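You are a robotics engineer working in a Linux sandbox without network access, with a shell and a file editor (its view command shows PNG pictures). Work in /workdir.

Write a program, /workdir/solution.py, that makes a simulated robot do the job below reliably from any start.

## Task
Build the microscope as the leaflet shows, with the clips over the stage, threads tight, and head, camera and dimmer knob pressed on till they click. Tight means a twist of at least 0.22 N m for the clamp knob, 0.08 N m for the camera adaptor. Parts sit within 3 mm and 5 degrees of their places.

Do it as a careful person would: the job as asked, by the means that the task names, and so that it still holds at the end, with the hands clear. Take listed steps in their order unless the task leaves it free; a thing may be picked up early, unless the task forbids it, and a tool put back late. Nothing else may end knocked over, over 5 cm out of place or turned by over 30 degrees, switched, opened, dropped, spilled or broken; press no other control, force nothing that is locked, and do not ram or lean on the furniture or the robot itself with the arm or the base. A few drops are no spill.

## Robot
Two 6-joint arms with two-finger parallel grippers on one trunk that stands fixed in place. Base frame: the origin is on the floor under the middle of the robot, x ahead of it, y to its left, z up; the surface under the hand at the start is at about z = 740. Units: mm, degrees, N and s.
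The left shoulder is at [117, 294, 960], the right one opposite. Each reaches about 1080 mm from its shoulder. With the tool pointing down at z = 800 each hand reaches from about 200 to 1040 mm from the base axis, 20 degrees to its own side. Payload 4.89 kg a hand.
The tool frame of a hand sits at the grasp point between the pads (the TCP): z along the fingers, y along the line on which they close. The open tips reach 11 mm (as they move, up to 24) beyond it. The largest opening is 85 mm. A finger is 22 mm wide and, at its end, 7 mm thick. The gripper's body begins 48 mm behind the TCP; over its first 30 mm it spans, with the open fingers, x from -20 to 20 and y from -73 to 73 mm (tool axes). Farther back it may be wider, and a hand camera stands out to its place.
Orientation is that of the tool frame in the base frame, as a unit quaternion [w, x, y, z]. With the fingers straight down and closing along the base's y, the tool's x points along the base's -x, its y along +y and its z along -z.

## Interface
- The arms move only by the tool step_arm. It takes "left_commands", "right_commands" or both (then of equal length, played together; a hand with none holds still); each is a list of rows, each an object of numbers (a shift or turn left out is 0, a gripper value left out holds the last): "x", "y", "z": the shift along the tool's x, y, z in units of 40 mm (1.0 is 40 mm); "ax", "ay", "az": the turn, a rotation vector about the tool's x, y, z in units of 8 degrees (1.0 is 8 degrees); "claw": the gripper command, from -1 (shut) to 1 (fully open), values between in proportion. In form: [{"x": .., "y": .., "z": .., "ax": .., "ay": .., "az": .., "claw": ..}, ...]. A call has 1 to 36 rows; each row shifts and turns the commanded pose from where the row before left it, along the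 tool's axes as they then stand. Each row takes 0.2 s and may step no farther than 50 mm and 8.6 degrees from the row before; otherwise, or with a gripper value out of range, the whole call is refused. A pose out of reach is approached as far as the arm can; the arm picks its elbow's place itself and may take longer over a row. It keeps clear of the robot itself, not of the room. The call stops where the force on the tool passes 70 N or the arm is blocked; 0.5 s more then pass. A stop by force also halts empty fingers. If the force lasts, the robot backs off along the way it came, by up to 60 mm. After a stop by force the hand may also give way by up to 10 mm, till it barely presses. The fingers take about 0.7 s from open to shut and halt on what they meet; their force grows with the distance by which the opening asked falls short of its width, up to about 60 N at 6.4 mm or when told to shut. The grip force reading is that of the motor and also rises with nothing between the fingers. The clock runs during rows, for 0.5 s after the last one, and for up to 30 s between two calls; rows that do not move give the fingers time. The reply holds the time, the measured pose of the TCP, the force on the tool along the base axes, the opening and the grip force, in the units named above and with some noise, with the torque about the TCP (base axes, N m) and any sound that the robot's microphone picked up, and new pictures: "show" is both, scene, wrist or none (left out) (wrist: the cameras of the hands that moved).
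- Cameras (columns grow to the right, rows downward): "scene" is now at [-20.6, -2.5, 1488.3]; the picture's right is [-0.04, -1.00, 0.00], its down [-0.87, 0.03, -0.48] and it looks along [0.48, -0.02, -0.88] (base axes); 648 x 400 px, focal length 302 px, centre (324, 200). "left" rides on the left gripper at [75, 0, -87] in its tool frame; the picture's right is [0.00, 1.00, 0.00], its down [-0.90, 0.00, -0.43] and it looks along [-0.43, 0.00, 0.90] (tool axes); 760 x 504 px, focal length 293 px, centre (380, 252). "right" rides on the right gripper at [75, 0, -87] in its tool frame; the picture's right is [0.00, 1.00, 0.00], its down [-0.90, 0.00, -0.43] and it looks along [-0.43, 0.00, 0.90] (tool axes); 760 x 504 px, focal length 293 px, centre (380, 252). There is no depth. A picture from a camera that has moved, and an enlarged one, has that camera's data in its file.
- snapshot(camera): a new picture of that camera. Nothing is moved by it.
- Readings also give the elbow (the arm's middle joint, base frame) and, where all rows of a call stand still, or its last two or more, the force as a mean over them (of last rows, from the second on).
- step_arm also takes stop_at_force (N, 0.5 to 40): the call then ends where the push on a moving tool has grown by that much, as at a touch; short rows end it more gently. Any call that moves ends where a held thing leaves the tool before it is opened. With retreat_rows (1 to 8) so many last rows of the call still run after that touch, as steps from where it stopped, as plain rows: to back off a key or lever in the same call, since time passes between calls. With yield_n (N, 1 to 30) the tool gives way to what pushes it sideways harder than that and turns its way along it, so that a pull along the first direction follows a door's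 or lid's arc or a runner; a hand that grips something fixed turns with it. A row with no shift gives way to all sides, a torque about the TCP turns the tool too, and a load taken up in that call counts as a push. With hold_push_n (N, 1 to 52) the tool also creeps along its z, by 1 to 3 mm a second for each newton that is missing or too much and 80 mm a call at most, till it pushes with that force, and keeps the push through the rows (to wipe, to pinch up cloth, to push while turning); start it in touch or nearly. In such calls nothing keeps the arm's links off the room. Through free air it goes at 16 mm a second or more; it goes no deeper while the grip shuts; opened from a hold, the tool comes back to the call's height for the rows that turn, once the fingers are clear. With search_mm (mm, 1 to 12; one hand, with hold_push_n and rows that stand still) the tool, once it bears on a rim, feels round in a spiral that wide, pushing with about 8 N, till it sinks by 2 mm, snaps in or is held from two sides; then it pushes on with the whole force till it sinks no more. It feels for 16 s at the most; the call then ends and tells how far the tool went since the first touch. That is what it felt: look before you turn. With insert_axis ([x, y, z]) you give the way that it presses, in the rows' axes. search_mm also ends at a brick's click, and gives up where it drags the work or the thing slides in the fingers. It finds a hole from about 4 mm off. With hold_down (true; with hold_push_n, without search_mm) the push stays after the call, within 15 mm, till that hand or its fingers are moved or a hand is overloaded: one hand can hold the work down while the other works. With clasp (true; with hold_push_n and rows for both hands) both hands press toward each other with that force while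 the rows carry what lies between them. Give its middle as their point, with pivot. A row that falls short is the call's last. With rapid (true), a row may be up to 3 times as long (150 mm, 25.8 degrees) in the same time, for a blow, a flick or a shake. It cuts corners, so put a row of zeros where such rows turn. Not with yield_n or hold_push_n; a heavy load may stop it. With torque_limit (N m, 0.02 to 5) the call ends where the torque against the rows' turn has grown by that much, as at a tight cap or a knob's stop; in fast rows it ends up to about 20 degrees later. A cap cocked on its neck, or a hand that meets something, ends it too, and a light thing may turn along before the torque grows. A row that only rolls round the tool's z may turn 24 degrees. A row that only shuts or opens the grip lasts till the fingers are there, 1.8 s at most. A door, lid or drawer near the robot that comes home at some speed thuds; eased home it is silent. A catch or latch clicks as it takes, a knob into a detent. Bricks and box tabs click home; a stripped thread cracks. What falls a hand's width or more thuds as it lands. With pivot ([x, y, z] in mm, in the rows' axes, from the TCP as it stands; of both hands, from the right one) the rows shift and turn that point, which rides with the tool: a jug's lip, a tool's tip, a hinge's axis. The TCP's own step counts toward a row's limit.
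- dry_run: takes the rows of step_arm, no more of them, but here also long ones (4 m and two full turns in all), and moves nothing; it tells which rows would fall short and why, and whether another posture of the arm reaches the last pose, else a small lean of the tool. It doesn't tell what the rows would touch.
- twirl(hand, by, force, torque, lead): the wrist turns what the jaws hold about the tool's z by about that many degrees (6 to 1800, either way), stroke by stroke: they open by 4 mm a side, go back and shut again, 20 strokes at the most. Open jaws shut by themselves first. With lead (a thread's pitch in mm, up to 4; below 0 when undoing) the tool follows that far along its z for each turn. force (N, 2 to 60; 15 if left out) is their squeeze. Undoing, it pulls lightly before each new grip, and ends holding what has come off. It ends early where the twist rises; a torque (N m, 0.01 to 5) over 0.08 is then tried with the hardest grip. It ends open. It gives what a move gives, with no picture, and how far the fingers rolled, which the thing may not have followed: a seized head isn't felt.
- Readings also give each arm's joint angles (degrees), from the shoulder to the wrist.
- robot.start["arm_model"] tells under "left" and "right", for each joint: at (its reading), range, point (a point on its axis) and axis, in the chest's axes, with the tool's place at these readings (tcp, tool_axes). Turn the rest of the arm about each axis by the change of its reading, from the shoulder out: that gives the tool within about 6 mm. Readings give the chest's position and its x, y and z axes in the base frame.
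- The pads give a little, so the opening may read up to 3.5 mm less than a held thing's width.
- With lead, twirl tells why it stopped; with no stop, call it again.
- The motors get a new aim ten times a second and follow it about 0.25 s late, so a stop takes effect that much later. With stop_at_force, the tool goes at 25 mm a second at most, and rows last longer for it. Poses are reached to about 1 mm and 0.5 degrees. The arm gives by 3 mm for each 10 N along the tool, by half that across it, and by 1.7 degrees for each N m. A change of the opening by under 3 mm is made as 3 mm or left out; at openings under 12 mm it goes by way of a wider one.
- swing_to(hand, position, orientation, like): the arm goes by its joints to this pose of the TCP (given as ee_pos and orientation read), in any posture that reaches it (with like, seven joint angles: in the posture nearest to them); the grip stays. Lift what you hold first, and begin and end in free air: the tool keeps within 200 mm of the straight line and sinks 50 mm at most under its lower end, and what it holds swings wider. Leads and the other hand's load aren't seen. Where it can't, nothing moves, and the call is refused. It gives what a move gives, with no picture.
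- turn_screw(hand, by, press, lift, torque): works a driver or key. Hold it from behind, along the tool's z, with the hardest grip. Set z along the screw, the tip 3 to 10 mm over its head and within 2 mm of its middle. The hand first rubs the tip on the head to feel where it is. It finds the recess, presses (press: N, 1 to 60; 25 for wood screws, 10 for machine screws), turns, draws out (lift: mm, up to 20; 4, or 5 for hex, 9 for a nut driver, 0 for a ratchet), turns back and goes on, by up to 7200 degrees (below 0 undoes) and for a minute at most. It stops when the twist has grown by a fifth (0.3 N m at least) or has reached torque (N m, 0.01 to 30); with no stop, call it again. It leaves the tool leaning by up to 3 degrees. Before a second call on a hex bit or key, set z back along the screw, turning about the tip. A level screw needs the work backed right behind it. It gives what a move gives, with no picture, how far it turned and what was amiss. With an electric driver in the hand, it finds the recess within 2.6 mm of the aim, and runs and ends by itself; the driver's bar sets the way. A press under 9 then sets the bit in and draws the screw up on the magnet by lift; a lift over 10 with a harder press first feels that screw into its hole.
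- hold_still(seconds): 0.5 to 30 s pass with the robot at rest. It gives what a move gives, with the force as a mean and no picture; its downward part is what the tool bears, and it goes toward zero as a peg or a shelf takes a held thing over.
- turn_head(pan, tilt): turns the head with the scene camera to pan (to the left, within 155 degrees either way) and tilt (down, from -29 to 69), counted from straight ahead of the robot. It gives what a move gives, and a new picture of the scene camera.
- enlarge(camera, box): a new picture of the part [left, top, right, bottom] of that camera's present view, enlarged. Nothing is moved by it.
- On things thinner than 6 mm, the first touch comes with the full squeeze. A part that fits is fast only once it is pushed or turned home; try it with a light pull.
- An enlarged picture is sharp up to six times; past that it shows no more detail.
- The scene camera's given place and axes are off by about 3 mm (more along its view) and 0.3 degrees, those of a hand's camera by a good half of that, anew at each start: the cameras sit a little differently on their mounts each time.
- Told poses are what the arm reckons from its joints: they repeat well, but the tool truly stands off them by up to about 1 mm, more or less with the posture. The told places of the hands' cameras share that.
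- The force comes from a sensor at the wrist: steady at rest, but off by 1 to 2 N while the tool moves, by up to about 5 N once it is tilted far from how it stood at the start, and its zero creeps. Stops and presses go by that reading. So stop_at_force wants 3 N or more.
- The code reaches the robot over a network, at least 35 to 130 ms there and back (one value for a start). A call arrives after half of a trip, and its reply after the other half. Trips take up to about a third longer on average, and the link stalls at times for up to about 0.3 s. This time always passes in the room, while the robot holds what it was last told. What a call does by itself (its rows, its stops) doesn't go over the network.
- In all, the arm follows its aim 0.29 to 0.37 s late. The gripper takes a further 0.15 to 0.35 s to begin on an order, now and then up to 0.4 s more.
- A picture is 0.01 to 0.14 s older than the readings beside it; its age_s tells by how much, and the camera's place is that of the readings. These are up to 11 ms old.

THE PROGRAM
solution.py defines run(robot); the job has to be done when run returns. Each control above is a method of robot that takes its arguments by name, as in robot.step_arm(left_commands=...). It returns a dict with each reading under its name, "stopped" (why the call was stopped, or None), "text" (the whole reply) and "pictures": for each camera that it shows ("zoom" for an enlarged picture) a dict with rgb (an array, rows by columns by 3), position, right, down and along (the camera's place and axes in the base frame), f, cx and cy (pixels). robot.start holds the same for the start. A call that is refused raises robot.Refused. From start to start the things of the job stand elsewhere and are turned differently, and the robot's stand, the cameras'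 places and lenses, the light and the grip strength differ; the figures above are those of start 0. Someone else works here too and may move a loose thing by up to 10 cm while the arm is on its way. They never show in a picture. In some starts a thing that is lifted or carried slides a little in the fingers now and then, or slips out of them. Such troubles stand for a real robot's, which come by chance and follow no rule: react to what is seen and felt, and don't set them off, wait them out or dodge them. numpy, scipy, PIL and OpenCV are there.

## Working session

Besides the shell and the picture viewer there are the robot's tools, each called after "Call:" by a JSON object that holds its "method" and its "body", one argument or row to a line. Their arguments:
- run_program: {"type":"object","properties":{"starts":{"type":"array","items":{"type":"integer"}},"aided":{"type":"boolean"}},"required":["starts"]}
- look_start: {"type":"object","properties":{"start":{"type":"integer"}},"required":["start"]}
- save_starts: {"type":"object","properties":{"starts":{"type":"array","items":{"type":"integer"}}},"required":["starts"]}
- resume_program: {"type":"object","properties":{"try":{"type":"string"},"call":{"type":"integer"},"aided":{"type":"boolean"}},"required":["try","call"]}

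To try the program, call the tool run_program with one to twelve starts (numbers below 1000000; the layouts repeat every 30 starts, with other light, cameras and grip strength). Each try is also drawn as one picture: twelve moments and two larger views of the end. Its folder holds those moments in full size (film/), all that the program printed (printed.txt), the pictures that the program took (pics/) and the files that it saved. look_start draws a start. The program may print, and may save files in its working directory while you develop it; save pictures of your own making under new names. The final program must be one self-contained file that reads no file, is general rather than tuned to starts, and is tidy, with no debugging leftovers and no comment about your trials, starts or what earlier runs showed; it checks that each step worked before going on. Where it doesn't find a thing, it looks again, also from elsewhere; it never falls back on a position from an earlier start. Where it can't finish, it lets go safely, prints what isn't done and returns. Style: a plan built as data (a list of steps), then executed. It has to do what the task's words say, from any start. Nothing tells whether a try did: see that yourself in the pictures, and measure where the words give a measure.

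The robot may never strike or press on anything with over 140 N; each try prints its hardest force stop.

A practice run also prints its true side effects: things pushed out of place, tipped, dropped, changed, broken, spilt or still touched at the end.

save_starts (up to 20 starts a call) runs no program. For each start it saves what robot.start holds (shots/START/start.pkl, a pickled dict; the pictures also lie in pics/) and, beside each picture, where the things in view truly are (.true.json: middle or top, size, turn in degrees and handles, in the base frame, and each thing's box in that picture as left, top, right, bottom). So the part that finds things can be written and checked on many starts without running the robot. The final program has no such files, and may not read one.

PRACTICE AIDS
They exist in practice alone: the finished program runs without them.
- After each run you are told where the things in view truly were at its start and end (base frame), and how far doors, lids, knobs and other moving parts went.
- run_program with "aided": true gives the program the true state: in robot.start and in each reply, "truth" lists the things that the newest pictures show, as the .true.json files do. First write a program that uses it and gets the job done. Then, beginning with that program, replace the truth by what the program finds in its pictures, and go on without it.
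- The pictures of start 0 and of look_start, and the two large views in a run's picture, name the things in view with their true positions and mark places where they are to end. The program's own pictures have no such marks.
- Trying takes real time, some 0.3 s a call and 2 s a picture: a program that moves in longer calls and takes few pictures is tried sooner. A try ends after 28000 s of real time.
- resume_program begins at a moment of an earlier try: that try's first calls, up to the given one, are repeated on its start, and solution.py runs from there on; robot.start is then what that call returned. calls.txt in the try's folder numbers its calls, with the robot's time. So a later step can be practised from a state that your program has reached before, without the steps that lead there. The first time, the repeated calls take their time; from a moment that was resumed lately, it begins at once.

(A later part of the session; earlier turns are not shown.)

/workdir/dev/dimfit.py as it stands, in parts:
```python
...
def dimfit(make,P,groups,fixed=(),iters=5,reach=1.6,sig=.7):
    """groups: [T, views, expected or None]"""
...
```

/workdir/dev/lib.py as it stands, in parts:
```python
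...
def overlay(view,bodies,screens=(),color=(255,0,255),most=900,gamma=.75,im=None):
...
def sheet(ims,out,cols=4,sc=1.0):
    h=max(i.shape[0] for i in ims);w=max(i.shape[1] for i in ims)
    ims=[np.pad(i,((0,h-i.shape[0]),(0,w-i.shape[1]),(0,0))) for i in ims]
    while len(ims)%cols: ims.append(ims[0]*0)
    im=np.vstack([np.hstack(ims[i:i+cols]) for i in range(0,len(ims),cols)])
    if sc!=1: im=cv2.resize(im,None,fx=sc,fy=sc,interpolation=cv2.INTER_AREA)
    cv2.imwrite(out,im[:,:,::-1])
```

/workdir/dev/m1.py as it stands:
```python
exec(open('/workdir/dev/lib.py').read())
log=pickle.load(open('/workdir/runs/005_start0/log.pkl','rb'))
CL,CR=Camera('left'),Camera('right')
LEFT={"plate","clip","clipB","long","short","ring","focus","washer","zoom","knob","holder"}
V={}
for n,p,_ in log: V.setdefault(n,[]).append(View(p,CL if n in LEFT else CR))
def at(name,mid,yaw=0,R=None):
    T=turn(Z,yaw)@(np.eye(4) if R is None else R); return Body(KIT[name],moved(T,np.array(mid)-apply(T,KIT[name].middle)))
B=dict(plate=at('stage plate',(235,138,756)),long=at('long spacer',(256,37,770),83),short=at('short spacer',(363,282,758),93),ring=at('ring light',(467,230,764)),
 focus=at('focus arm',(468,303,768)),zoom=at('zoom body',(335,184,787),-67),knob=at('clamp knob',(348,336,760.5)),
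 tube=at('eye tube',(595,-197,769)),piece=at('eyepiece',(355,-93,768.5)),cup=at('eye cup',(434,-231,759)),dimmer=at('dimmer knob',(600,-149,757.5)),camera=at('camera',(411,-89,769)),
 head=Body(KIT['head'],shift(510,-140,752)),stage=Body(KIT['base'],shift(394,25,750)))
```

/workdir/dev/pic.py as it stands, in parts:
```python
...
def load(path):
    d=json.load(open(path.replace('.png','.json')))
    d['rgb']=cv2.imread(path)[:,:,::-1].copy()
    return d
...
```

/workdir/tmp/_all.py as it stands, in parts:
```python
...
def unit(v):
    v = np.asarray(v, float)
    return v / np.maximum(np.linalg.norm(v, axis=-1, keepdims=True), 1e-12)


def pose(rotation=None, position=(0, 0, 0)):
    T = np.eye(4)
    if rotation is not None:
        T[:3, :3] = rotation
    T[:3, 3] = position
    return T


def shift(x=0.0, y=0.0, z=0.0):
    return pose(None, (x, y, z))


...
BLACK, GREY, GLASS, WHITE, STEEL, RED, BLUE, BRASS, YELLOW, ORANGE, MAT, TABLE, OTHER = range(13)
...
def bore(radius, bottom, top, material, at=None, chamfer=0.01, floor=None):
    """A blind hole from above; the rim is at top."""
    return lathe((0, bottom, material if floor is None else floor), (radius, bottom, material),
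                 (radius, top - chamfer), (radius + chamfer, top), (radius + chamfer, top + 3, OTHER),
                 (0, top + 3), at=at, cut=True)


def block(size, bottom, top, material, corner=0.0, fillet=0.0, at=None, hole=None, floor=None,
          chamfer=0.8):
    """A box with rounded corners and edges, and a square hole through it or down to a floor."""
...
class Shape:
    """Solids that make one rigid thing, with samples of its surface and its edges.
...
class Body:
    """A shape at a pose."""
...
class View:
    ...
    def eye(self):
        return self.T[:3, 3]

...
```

View /workdir/tmp/a.png

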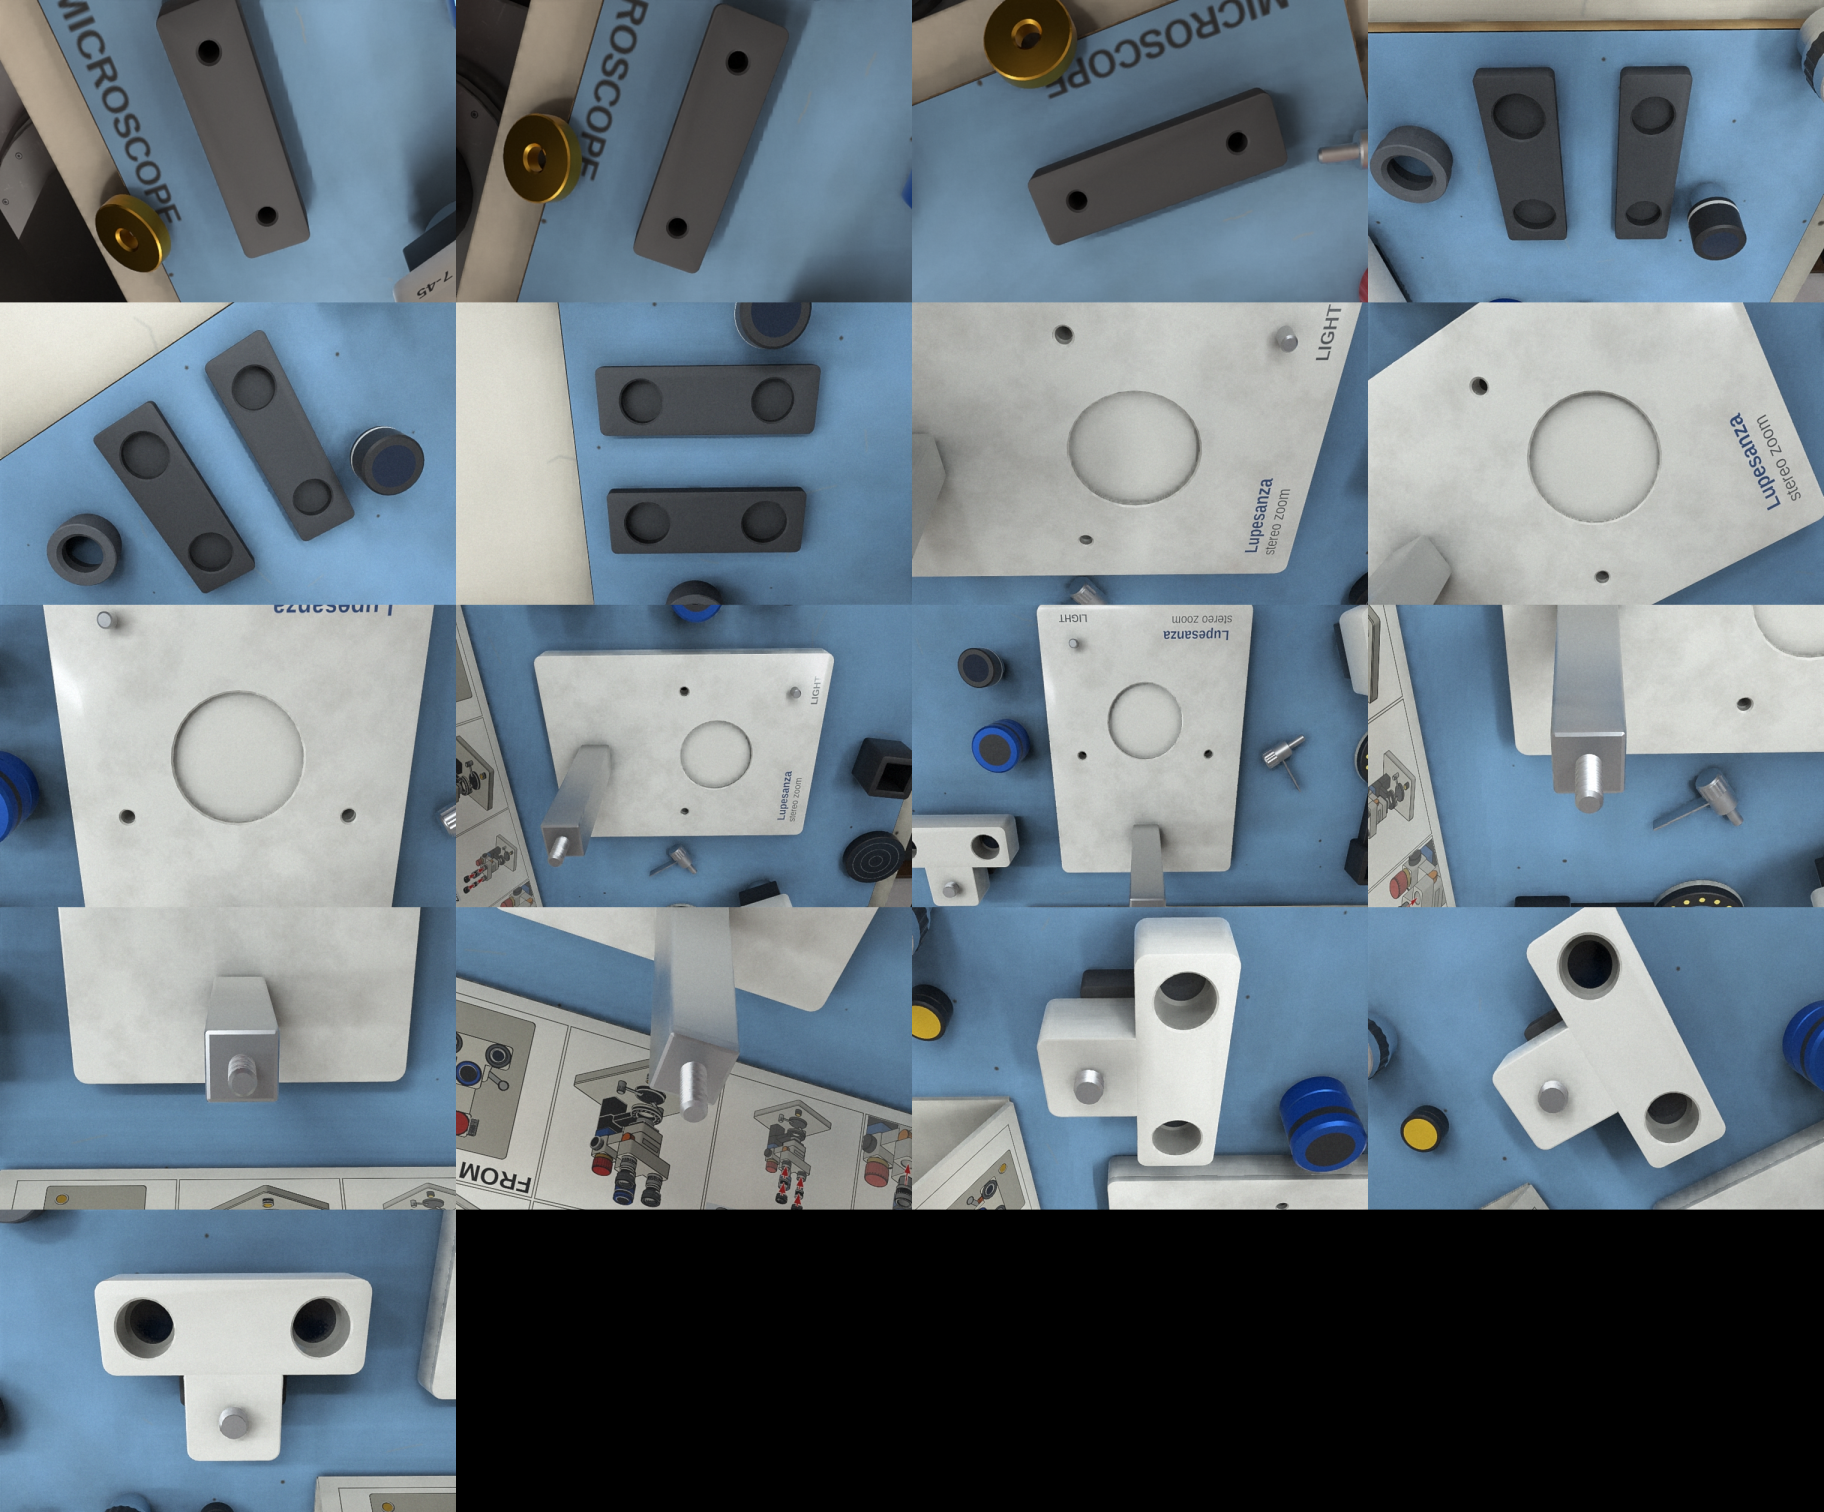

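View /workdir/tmp/b.png

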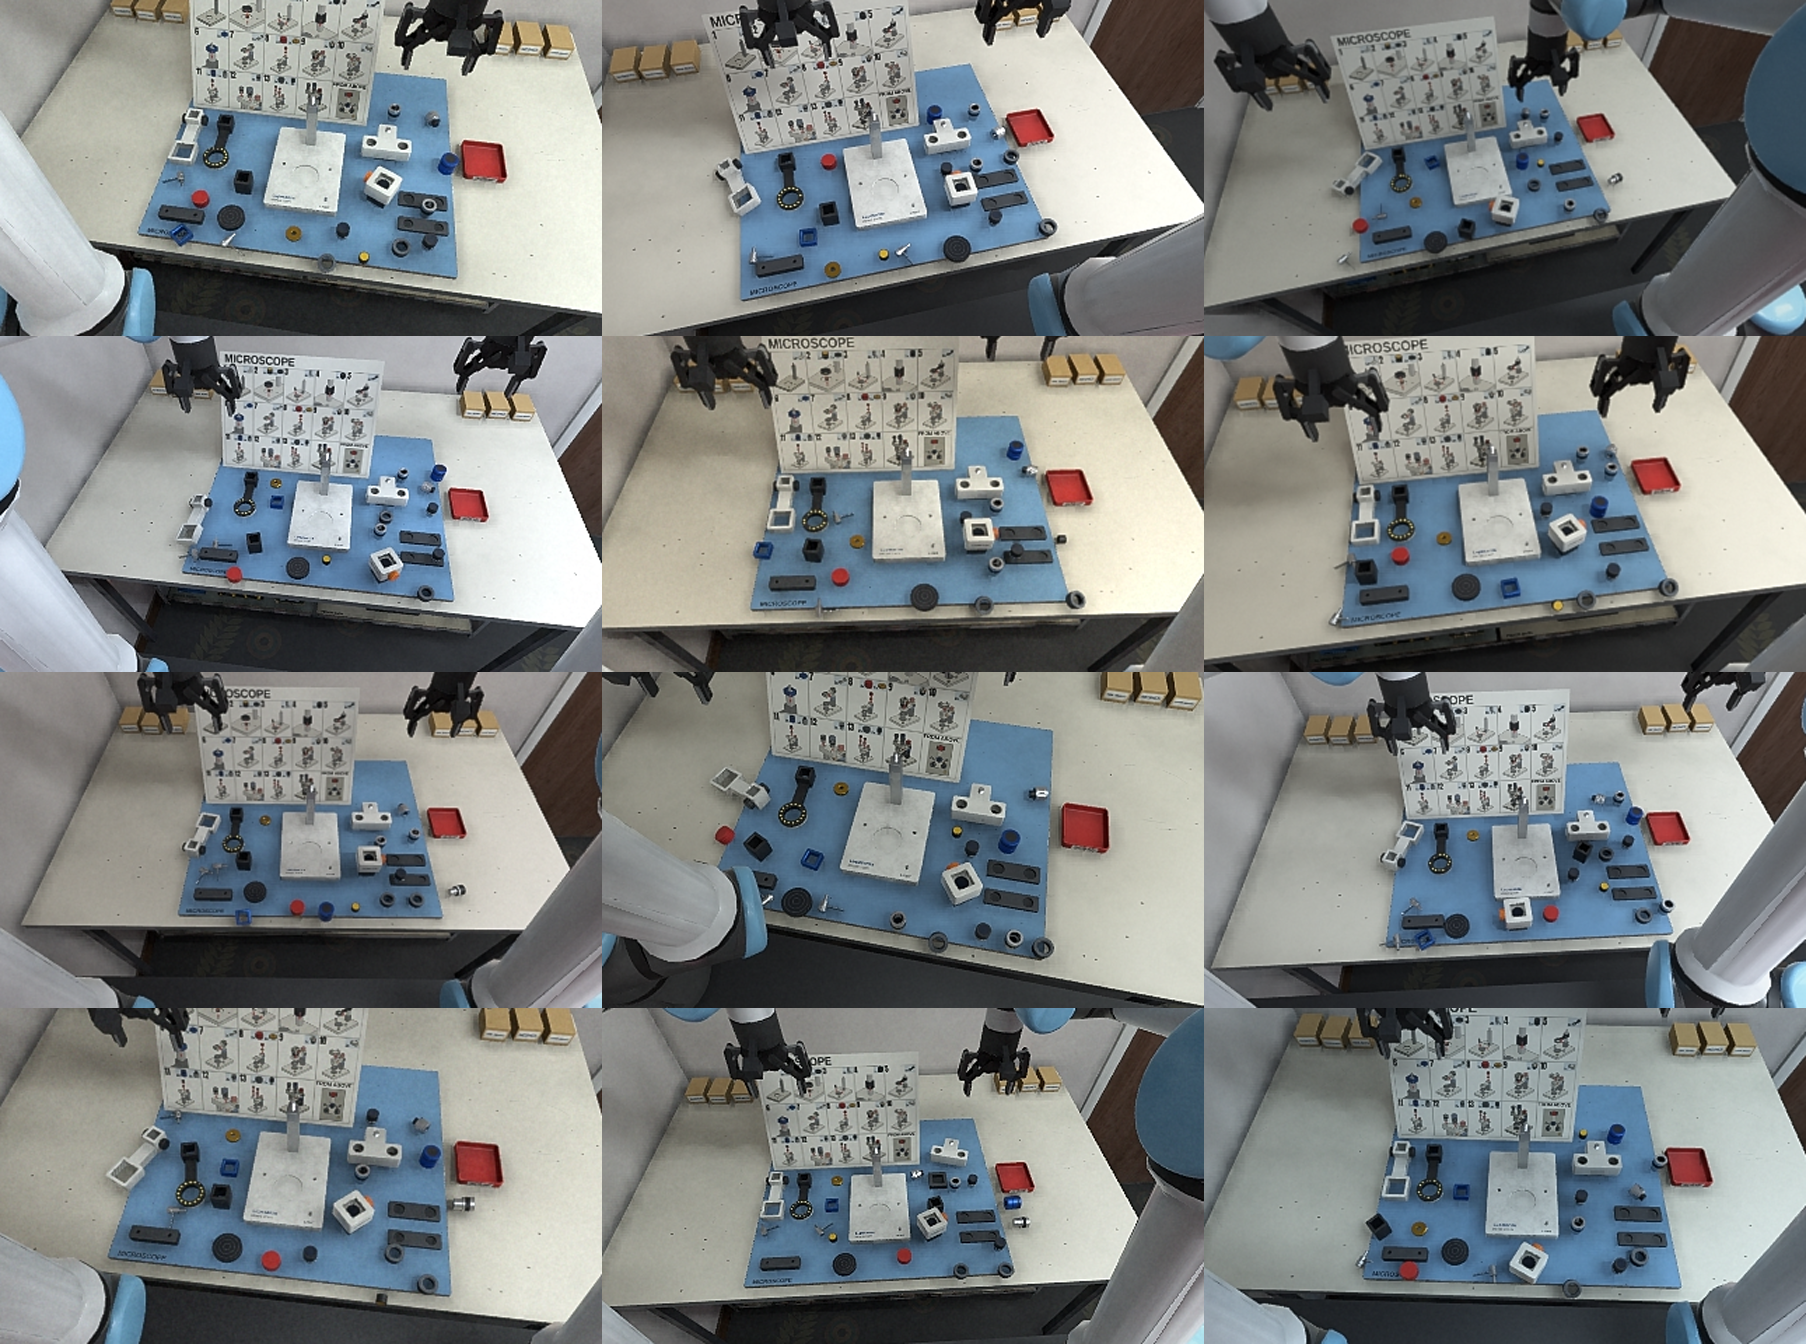

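```bash
cd /workdir; ls shots/11 shots/11/pics; python - <<'E'
import json,glob
d=json.load(open('/workdir/shots/11/pics/000_scene.true.json'))
print(json.dumps(d)[:700])
for s in range(20):
    T={}
    for f in glob.glob(f'/workdir/shots/{s}/pics/*.true.json'):
        d=json.load(open(f)); d=d if isinstance(d,list) else d.get('things',d)
        for t in d: T[(t['name'],tuple(t.get('middle',t.get('top'))))]=t
    print(s,len(T),[ (t['name'][-6:],[int(v) for v in t['middle']],t.get('tilt') or t.get('tilted')) for t in T.values() if t['middle'][2]<751 or t['middle'][0]<215 or ('clip' in t['name'] and 0)])
E
```

```text
shots/11:
pics
start.pkl

shots/11/pics:
000_left.json
000_left.png
000_left.true.json
000_right.json
000_right.png
000_right.true.json
000_scene.json
000_scene.png
000_scene.true.json
{"time_s": 0.0, "things": [{"name": "stage plate", "centre": [361.0, 110.0, 756.0], "size": [56.0, 56.0, 12.0], "yaw": -136.0, "tilt": 0, "foot_top_z": [750.0, 762.0], "box": [275, 235, 292, 252]}, {"name": "stage clip", "centre": [475.0, 303.0, 756.0], "size": [14.0, 47.0, 36.0], "yaw": 114.0, "tilt": 90, "foot_top_z": [747.0, 764.0], "box": [223, 214, 237, 223]}, {"name": "stage clip", "centre": [470.0, 167.0, 756.0], "size": [14.0, 47.0, 36.0], "yaw": 128.0, "tilt": 90, "foot_top_z": [747.0, 764.0], "box": [261, 213, 275, 223]}, {"name": "long spacer", "centre": [507.0, -121.0, 770.0], "size": [34.0, 34.0, 40.0], "yaw": -166.0, "tilt": 0, "foot_top_z": [750.0, 790.0], "box": [342, 194, 35Traceback (most recent call last):
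  File "<stdin>", line 8, in <module>
TypeError: 'NoneType' object is not iterable
```

```bash
cd /workdir; python - <<'E'
import json,glob
for s in range(20):
    T={}
    for f in glob.glob(f'/workdir/shots/{s}/pics/*.true.json'):
        d=json.load(open(f))['things']
        for t in d: T[(t['name'],tuple(t['centre']))]=t
    print(s,len(T),' '.join(f"{t['name'][-6:]}{[int(v) for v in t['centre']]}t{t['tilt']}".replace(' ','') for t in T.values() if t['tilt']>3 and not('clip' in t['name'] and t['tilt']==90 and t['centre'][2]==756) or t['centre'][2]<748))
E
```

```text
0 16 eclip[275,337,752]t90 washer[215,233,752]t32
1 16 eclip[322,189,753]t90 yecup[311,7,756]t28
2 16 usarm[528,242,768]t16
3 16 eclip[380,264,746]t90 usarm[630,244,768]t9 yecup[362,-355,756]t30 epiece[460,-437,753]t90
4 16 eclip[408,333,755]t90 usarm[516,349,766]t15
5 16 eclip[318,137,752]t128 yecup[319,-347,754]t21 yecup[313,-166,756]t33 rknob[465,-358,750]t90
6 16 eclip[388,238,755]t90 eclip[503,240,754]t90 yecup[361,-217,755]t27 yecup[364,-380,755]t26 rknob[359,-161,752]t35
7 16 spacer[314,132,756]t28 epiece[390,-385,753]t90
8 16 usarm[468,459,766]t6 yecup[214,-4,757]t38
9 16 eclip[273,229,755]t90
10 16 etube[408,-272,754]t79 rknob[200,-117,750]t90
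11 16 etube[455,-337,754]t90
12 16 eclip[259,286,757]t90 yecup[211,-123,755]t27
13 16 eclip[381,343,753]t18 rknob[310,-243,752]t36
14 16 etube[410,-323,754]t79 yecup[363,-217,756]t33
15 16 yecup[465,-299,755]t26 yecup[321,-293,755]t23
16 16 eclip[240,321,746]t90 rknob[209,8,752]t35
17 16 eclip[373,395,746]t90 eclip[326,179,753]t18 yecup[311,-150,756]t28 yecup[314,-90,757]t36
18 16 rknob[294,-350,752]t38
19 16 eclip[280,59,753]t18 yecup[263,-216,756]t33 epiece[397,-374,753]t90
```

```bash
cd /workdir; python - <<'E'
import pickle
s=pickle.load(open('shots/0/start.pkl','rb'))
for h in ('left','right'):
    m=s['arm_model'][h]
    print(m)
print([ (k,s[k]) for k in s if k not in('pictures','arm_model','text')])
E
```

```text
{'at': [-24.2, -4.87, 0.0, 102.43, 97.59, 90.01, -24.22], 'range': [[-170.0, 170.0], [-95.0, 112.0], [0.0, 0.0], [2.0, 164.0], [-66.0, 273.0], [-170.0, 170.0], [-175.0, 175.0]], 'point': [[60.0, 420.0, 0.0], [116.6, 294.1, 0.0], [116.6, 294.1, 0.0], [30.0, 398.8, 423.5], [384.4, 558.1, 371.9], [436.5, 442.3, 371.9], [527.7, 483.4, 271.9]], 'axis': [[0.0, 0.0, -1.0], [-0.41, 0.9121, 0.0], [0.0, 0.0, 0.0], [-0.41, 0.9121, 0.0], [0.41, -0.9121, 0.0], [0.9121, 0.41, 0.0005], [-0.0004, -0.0004, 1.0]], 'slides': [False, False, False, False, False, False, False], 'tcp': [527.8, 483.4, 129.9], 'tool_axes': [[-1.0, 0.0003, -0.0004], [0.0003, 1.0, 0.0004], [0.0004, 0.0004, -1.0]]}
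{'at': [22.43, 15.37, 0.0, 89.5, 104.99, 90.13, 22.32], 'range': [[-170.0, 170.0], [-95.0, 112.0], [0.0, 0.0], [2.0, 164.0], [-66.0, 273.0], [-170.0, 170.0], [-175.0, 175.0]], 'point': [[60.0, -420.0, 0.0], [7.4, -292.4, 0.0], [7.4, -292.4, 0.0], [161.4, -370.6, 409.8], [511.6, -226.0, 309.2], [463.2, -108.6, 309.2], [555.9, -70.6, 209.5]], 'axis': [[0.0, 0.0, 1.0], [-0.3815, 0.9244, 0.0], [0.0, 0.0, 0.0], [-0.3815, 0.9244, 0.0], [0.3815, -0.9244, 0.0], [-0.9243, -0.3815, -0.0022], [0.0028, -0.0012, -1.0]], 'slides': [False, False, False, False, False, False, False], 'tcp': [556.3, -70.8, 67.4], 'tool_axes': [[-1.0, -0.002, -0.0028], [-0.002, 1.0, -0.0012], [0.0028, -0.0012, -1.0]]}
[('stopped', None), ('t', 0.0), ('left_ee_pos', [527.8, 483.3, 1089.8]), ('left_orientation', [0.0, 0.0, 1.0, 0.0]), ('left_force', [0.0, 0.0, 0.0]), ('left_moment', [0.0, 0.0, 0.0]), ('left_opening', 85.2), ('left_gripper_force', 0.0), ('left_joint angles', [-24.2, -4.9, 0.0, 102.4, 97.6, 90.0, -24.2]), ('left_elbow', [30.0, 399.0, 1383.0]), ('right_ee_pos', [556.4, -70.8, 1027.2]), ('right_orientation', [0.002, -0.001, 1.0, -0.001]), ('right_force', [0.0, 0.0, 0.0]), ('right_moment', [0.0, 0.0, 0.0]), ('right_opening', 85.2), ('right_gripper_force', 0.1), ('right_joint angles', [22.4, 15.4, 0.0, 89.5, 105.0, 90.1, 22.3]), ('right_elbow', [161.1, -370.9, 1370.1]), ('chest position', [-0.0, 0.1, 960.1]), ('chest axes', [[1.0, 0.0, 0.0], [0.0, 1.0, 0.0], [0.0, 0.0, 1.0]]), ('head pan, tilt', [-2.2, 61.1])]
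```

```bash
cd /workdir; cat > dev/t.py <<'E'
exec(open('/workdir/dev/dimfit.py').read())
import inspect
def defaults(f): return {k:v.default for k,v in inspect.signature(f).parameters.items()}
def tri(vs,pxs):
    A=np.zeros((3,3));b=np.zeros(3)
    for v,p in zip(vs,pxs):
        d=unit(v.T[:3,:3]@np.array([*(np.array(p)-v.centre)/v.f,1]));M=np.eye(3)-np.outer(d,d);A+=M;b+=M@v.eye
    return np.linalg.solve(A,b)
def px(i,x,y): return ((x-456*(i%4))/.6,(y-302.4*(i//4))/.6)
vs=V['holder']
a=tri(vs,[px(0,208,51),px(1,737,62),px(2,1236,142)]);b=tri(vs,[px(0,267,216),px(1,677,228),px(2,1076,201)]);print(a,b)
def ch(w=26,l=96,h=16,s=35,r=3.3,f=1.,c=3.): return Shape('h',[block((w,l),-h,0,GREY,c,f),*(bore(r,-14,0,BLACK,shift(0,y),.8) for y in (s,-s))])
G=[[pose(None,(a+b)/2),vs,None]];P=defaults(ch);P['s']=np.linalg.norm(a-b)/2;P['h']=a[2]-750
S,P=dimfit(ch,P,G,reach=5,iters=8,sig=3,fixed=('f','c'));ims=[overlay(v,[Body(S,G[0][0])]) for v in vs]
vs=V['holders'][:3]
for pts in ([(3,1518,116),(4,144,454),(5,646,522)],[(3,1532,213),(4,211,551),(5,765,522)],[(3,1652,115),(4,253,387),(5,641,401)],[(3,1642,213),(4,312,496),(5,772,399)]): print(tri(vs,[px(*p) for p in pts]))
def fh(w=32,l=96,h=6,s=30,r=11.3,f=1.,c=3.,d=4): return Shape('h',[block((w,l),-h,0,GREY,c,f),*(bore(r,-d,0,GREY,shift(0,y),.3) for y in (s,-s))])
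for p,q,r in (([(3,1518,116),(4,144,454),(5,646,522)],[(3,1532,213),(4,211,551),(5,765,522)],11.3),([(3,1652,115),(4,253,387),(5,641,401)],[(3,1642,213),(4,312,496),(5,772,399)],9.3)):
    a,b=(tri(vs,[px(*k) for k in z]) for z in (p,q))
    G=[[pose(None,(a+b)/2),vs,None]];P=defaults(fh);P['s']=np.linalg.norm(a-b)/2;P['h']=a[2]-750;P['r']=r
    S,P=dimfit(fh,P,G,reach=5,iters=8,sig=3,fixed=('f','c'));ims+=[overlay(v,[Body(S,G[0][0])]) for v in vs]
sheet(ims,'tmp/b.png',3,.6)
E
python dev/t.py
```

```text
[269.63 289.24 764.28] [269.83 228.77 765.06]
w=26.30 l=90.04 h=16.50? s=30.07 r=3.35 | sup 0.55 org [269.79 259.39 766.25] [0.08 0.06 0.  ]
[ 379.94 -255.51  755.73]
[ 380.77 -193.61  753.5 ]
[ 319.7  -255.13  755.16]
[ 319.55 -194.74  755.32]
w=35.30 l=101.12 h=2.48? s=30.12 r=11.56 d=0.20 | sup 0.58 org [ 379.86 -224.55  755.99] [ 0.2  -1.05  0.  ]
w=30.74 l=101.00 h=1.65? s=29.97 r=9.51 d=4.00? | sup 0.49 org [ 319.67 -224.66  756.08] [ 0.39 -0.27  0.  ]
```

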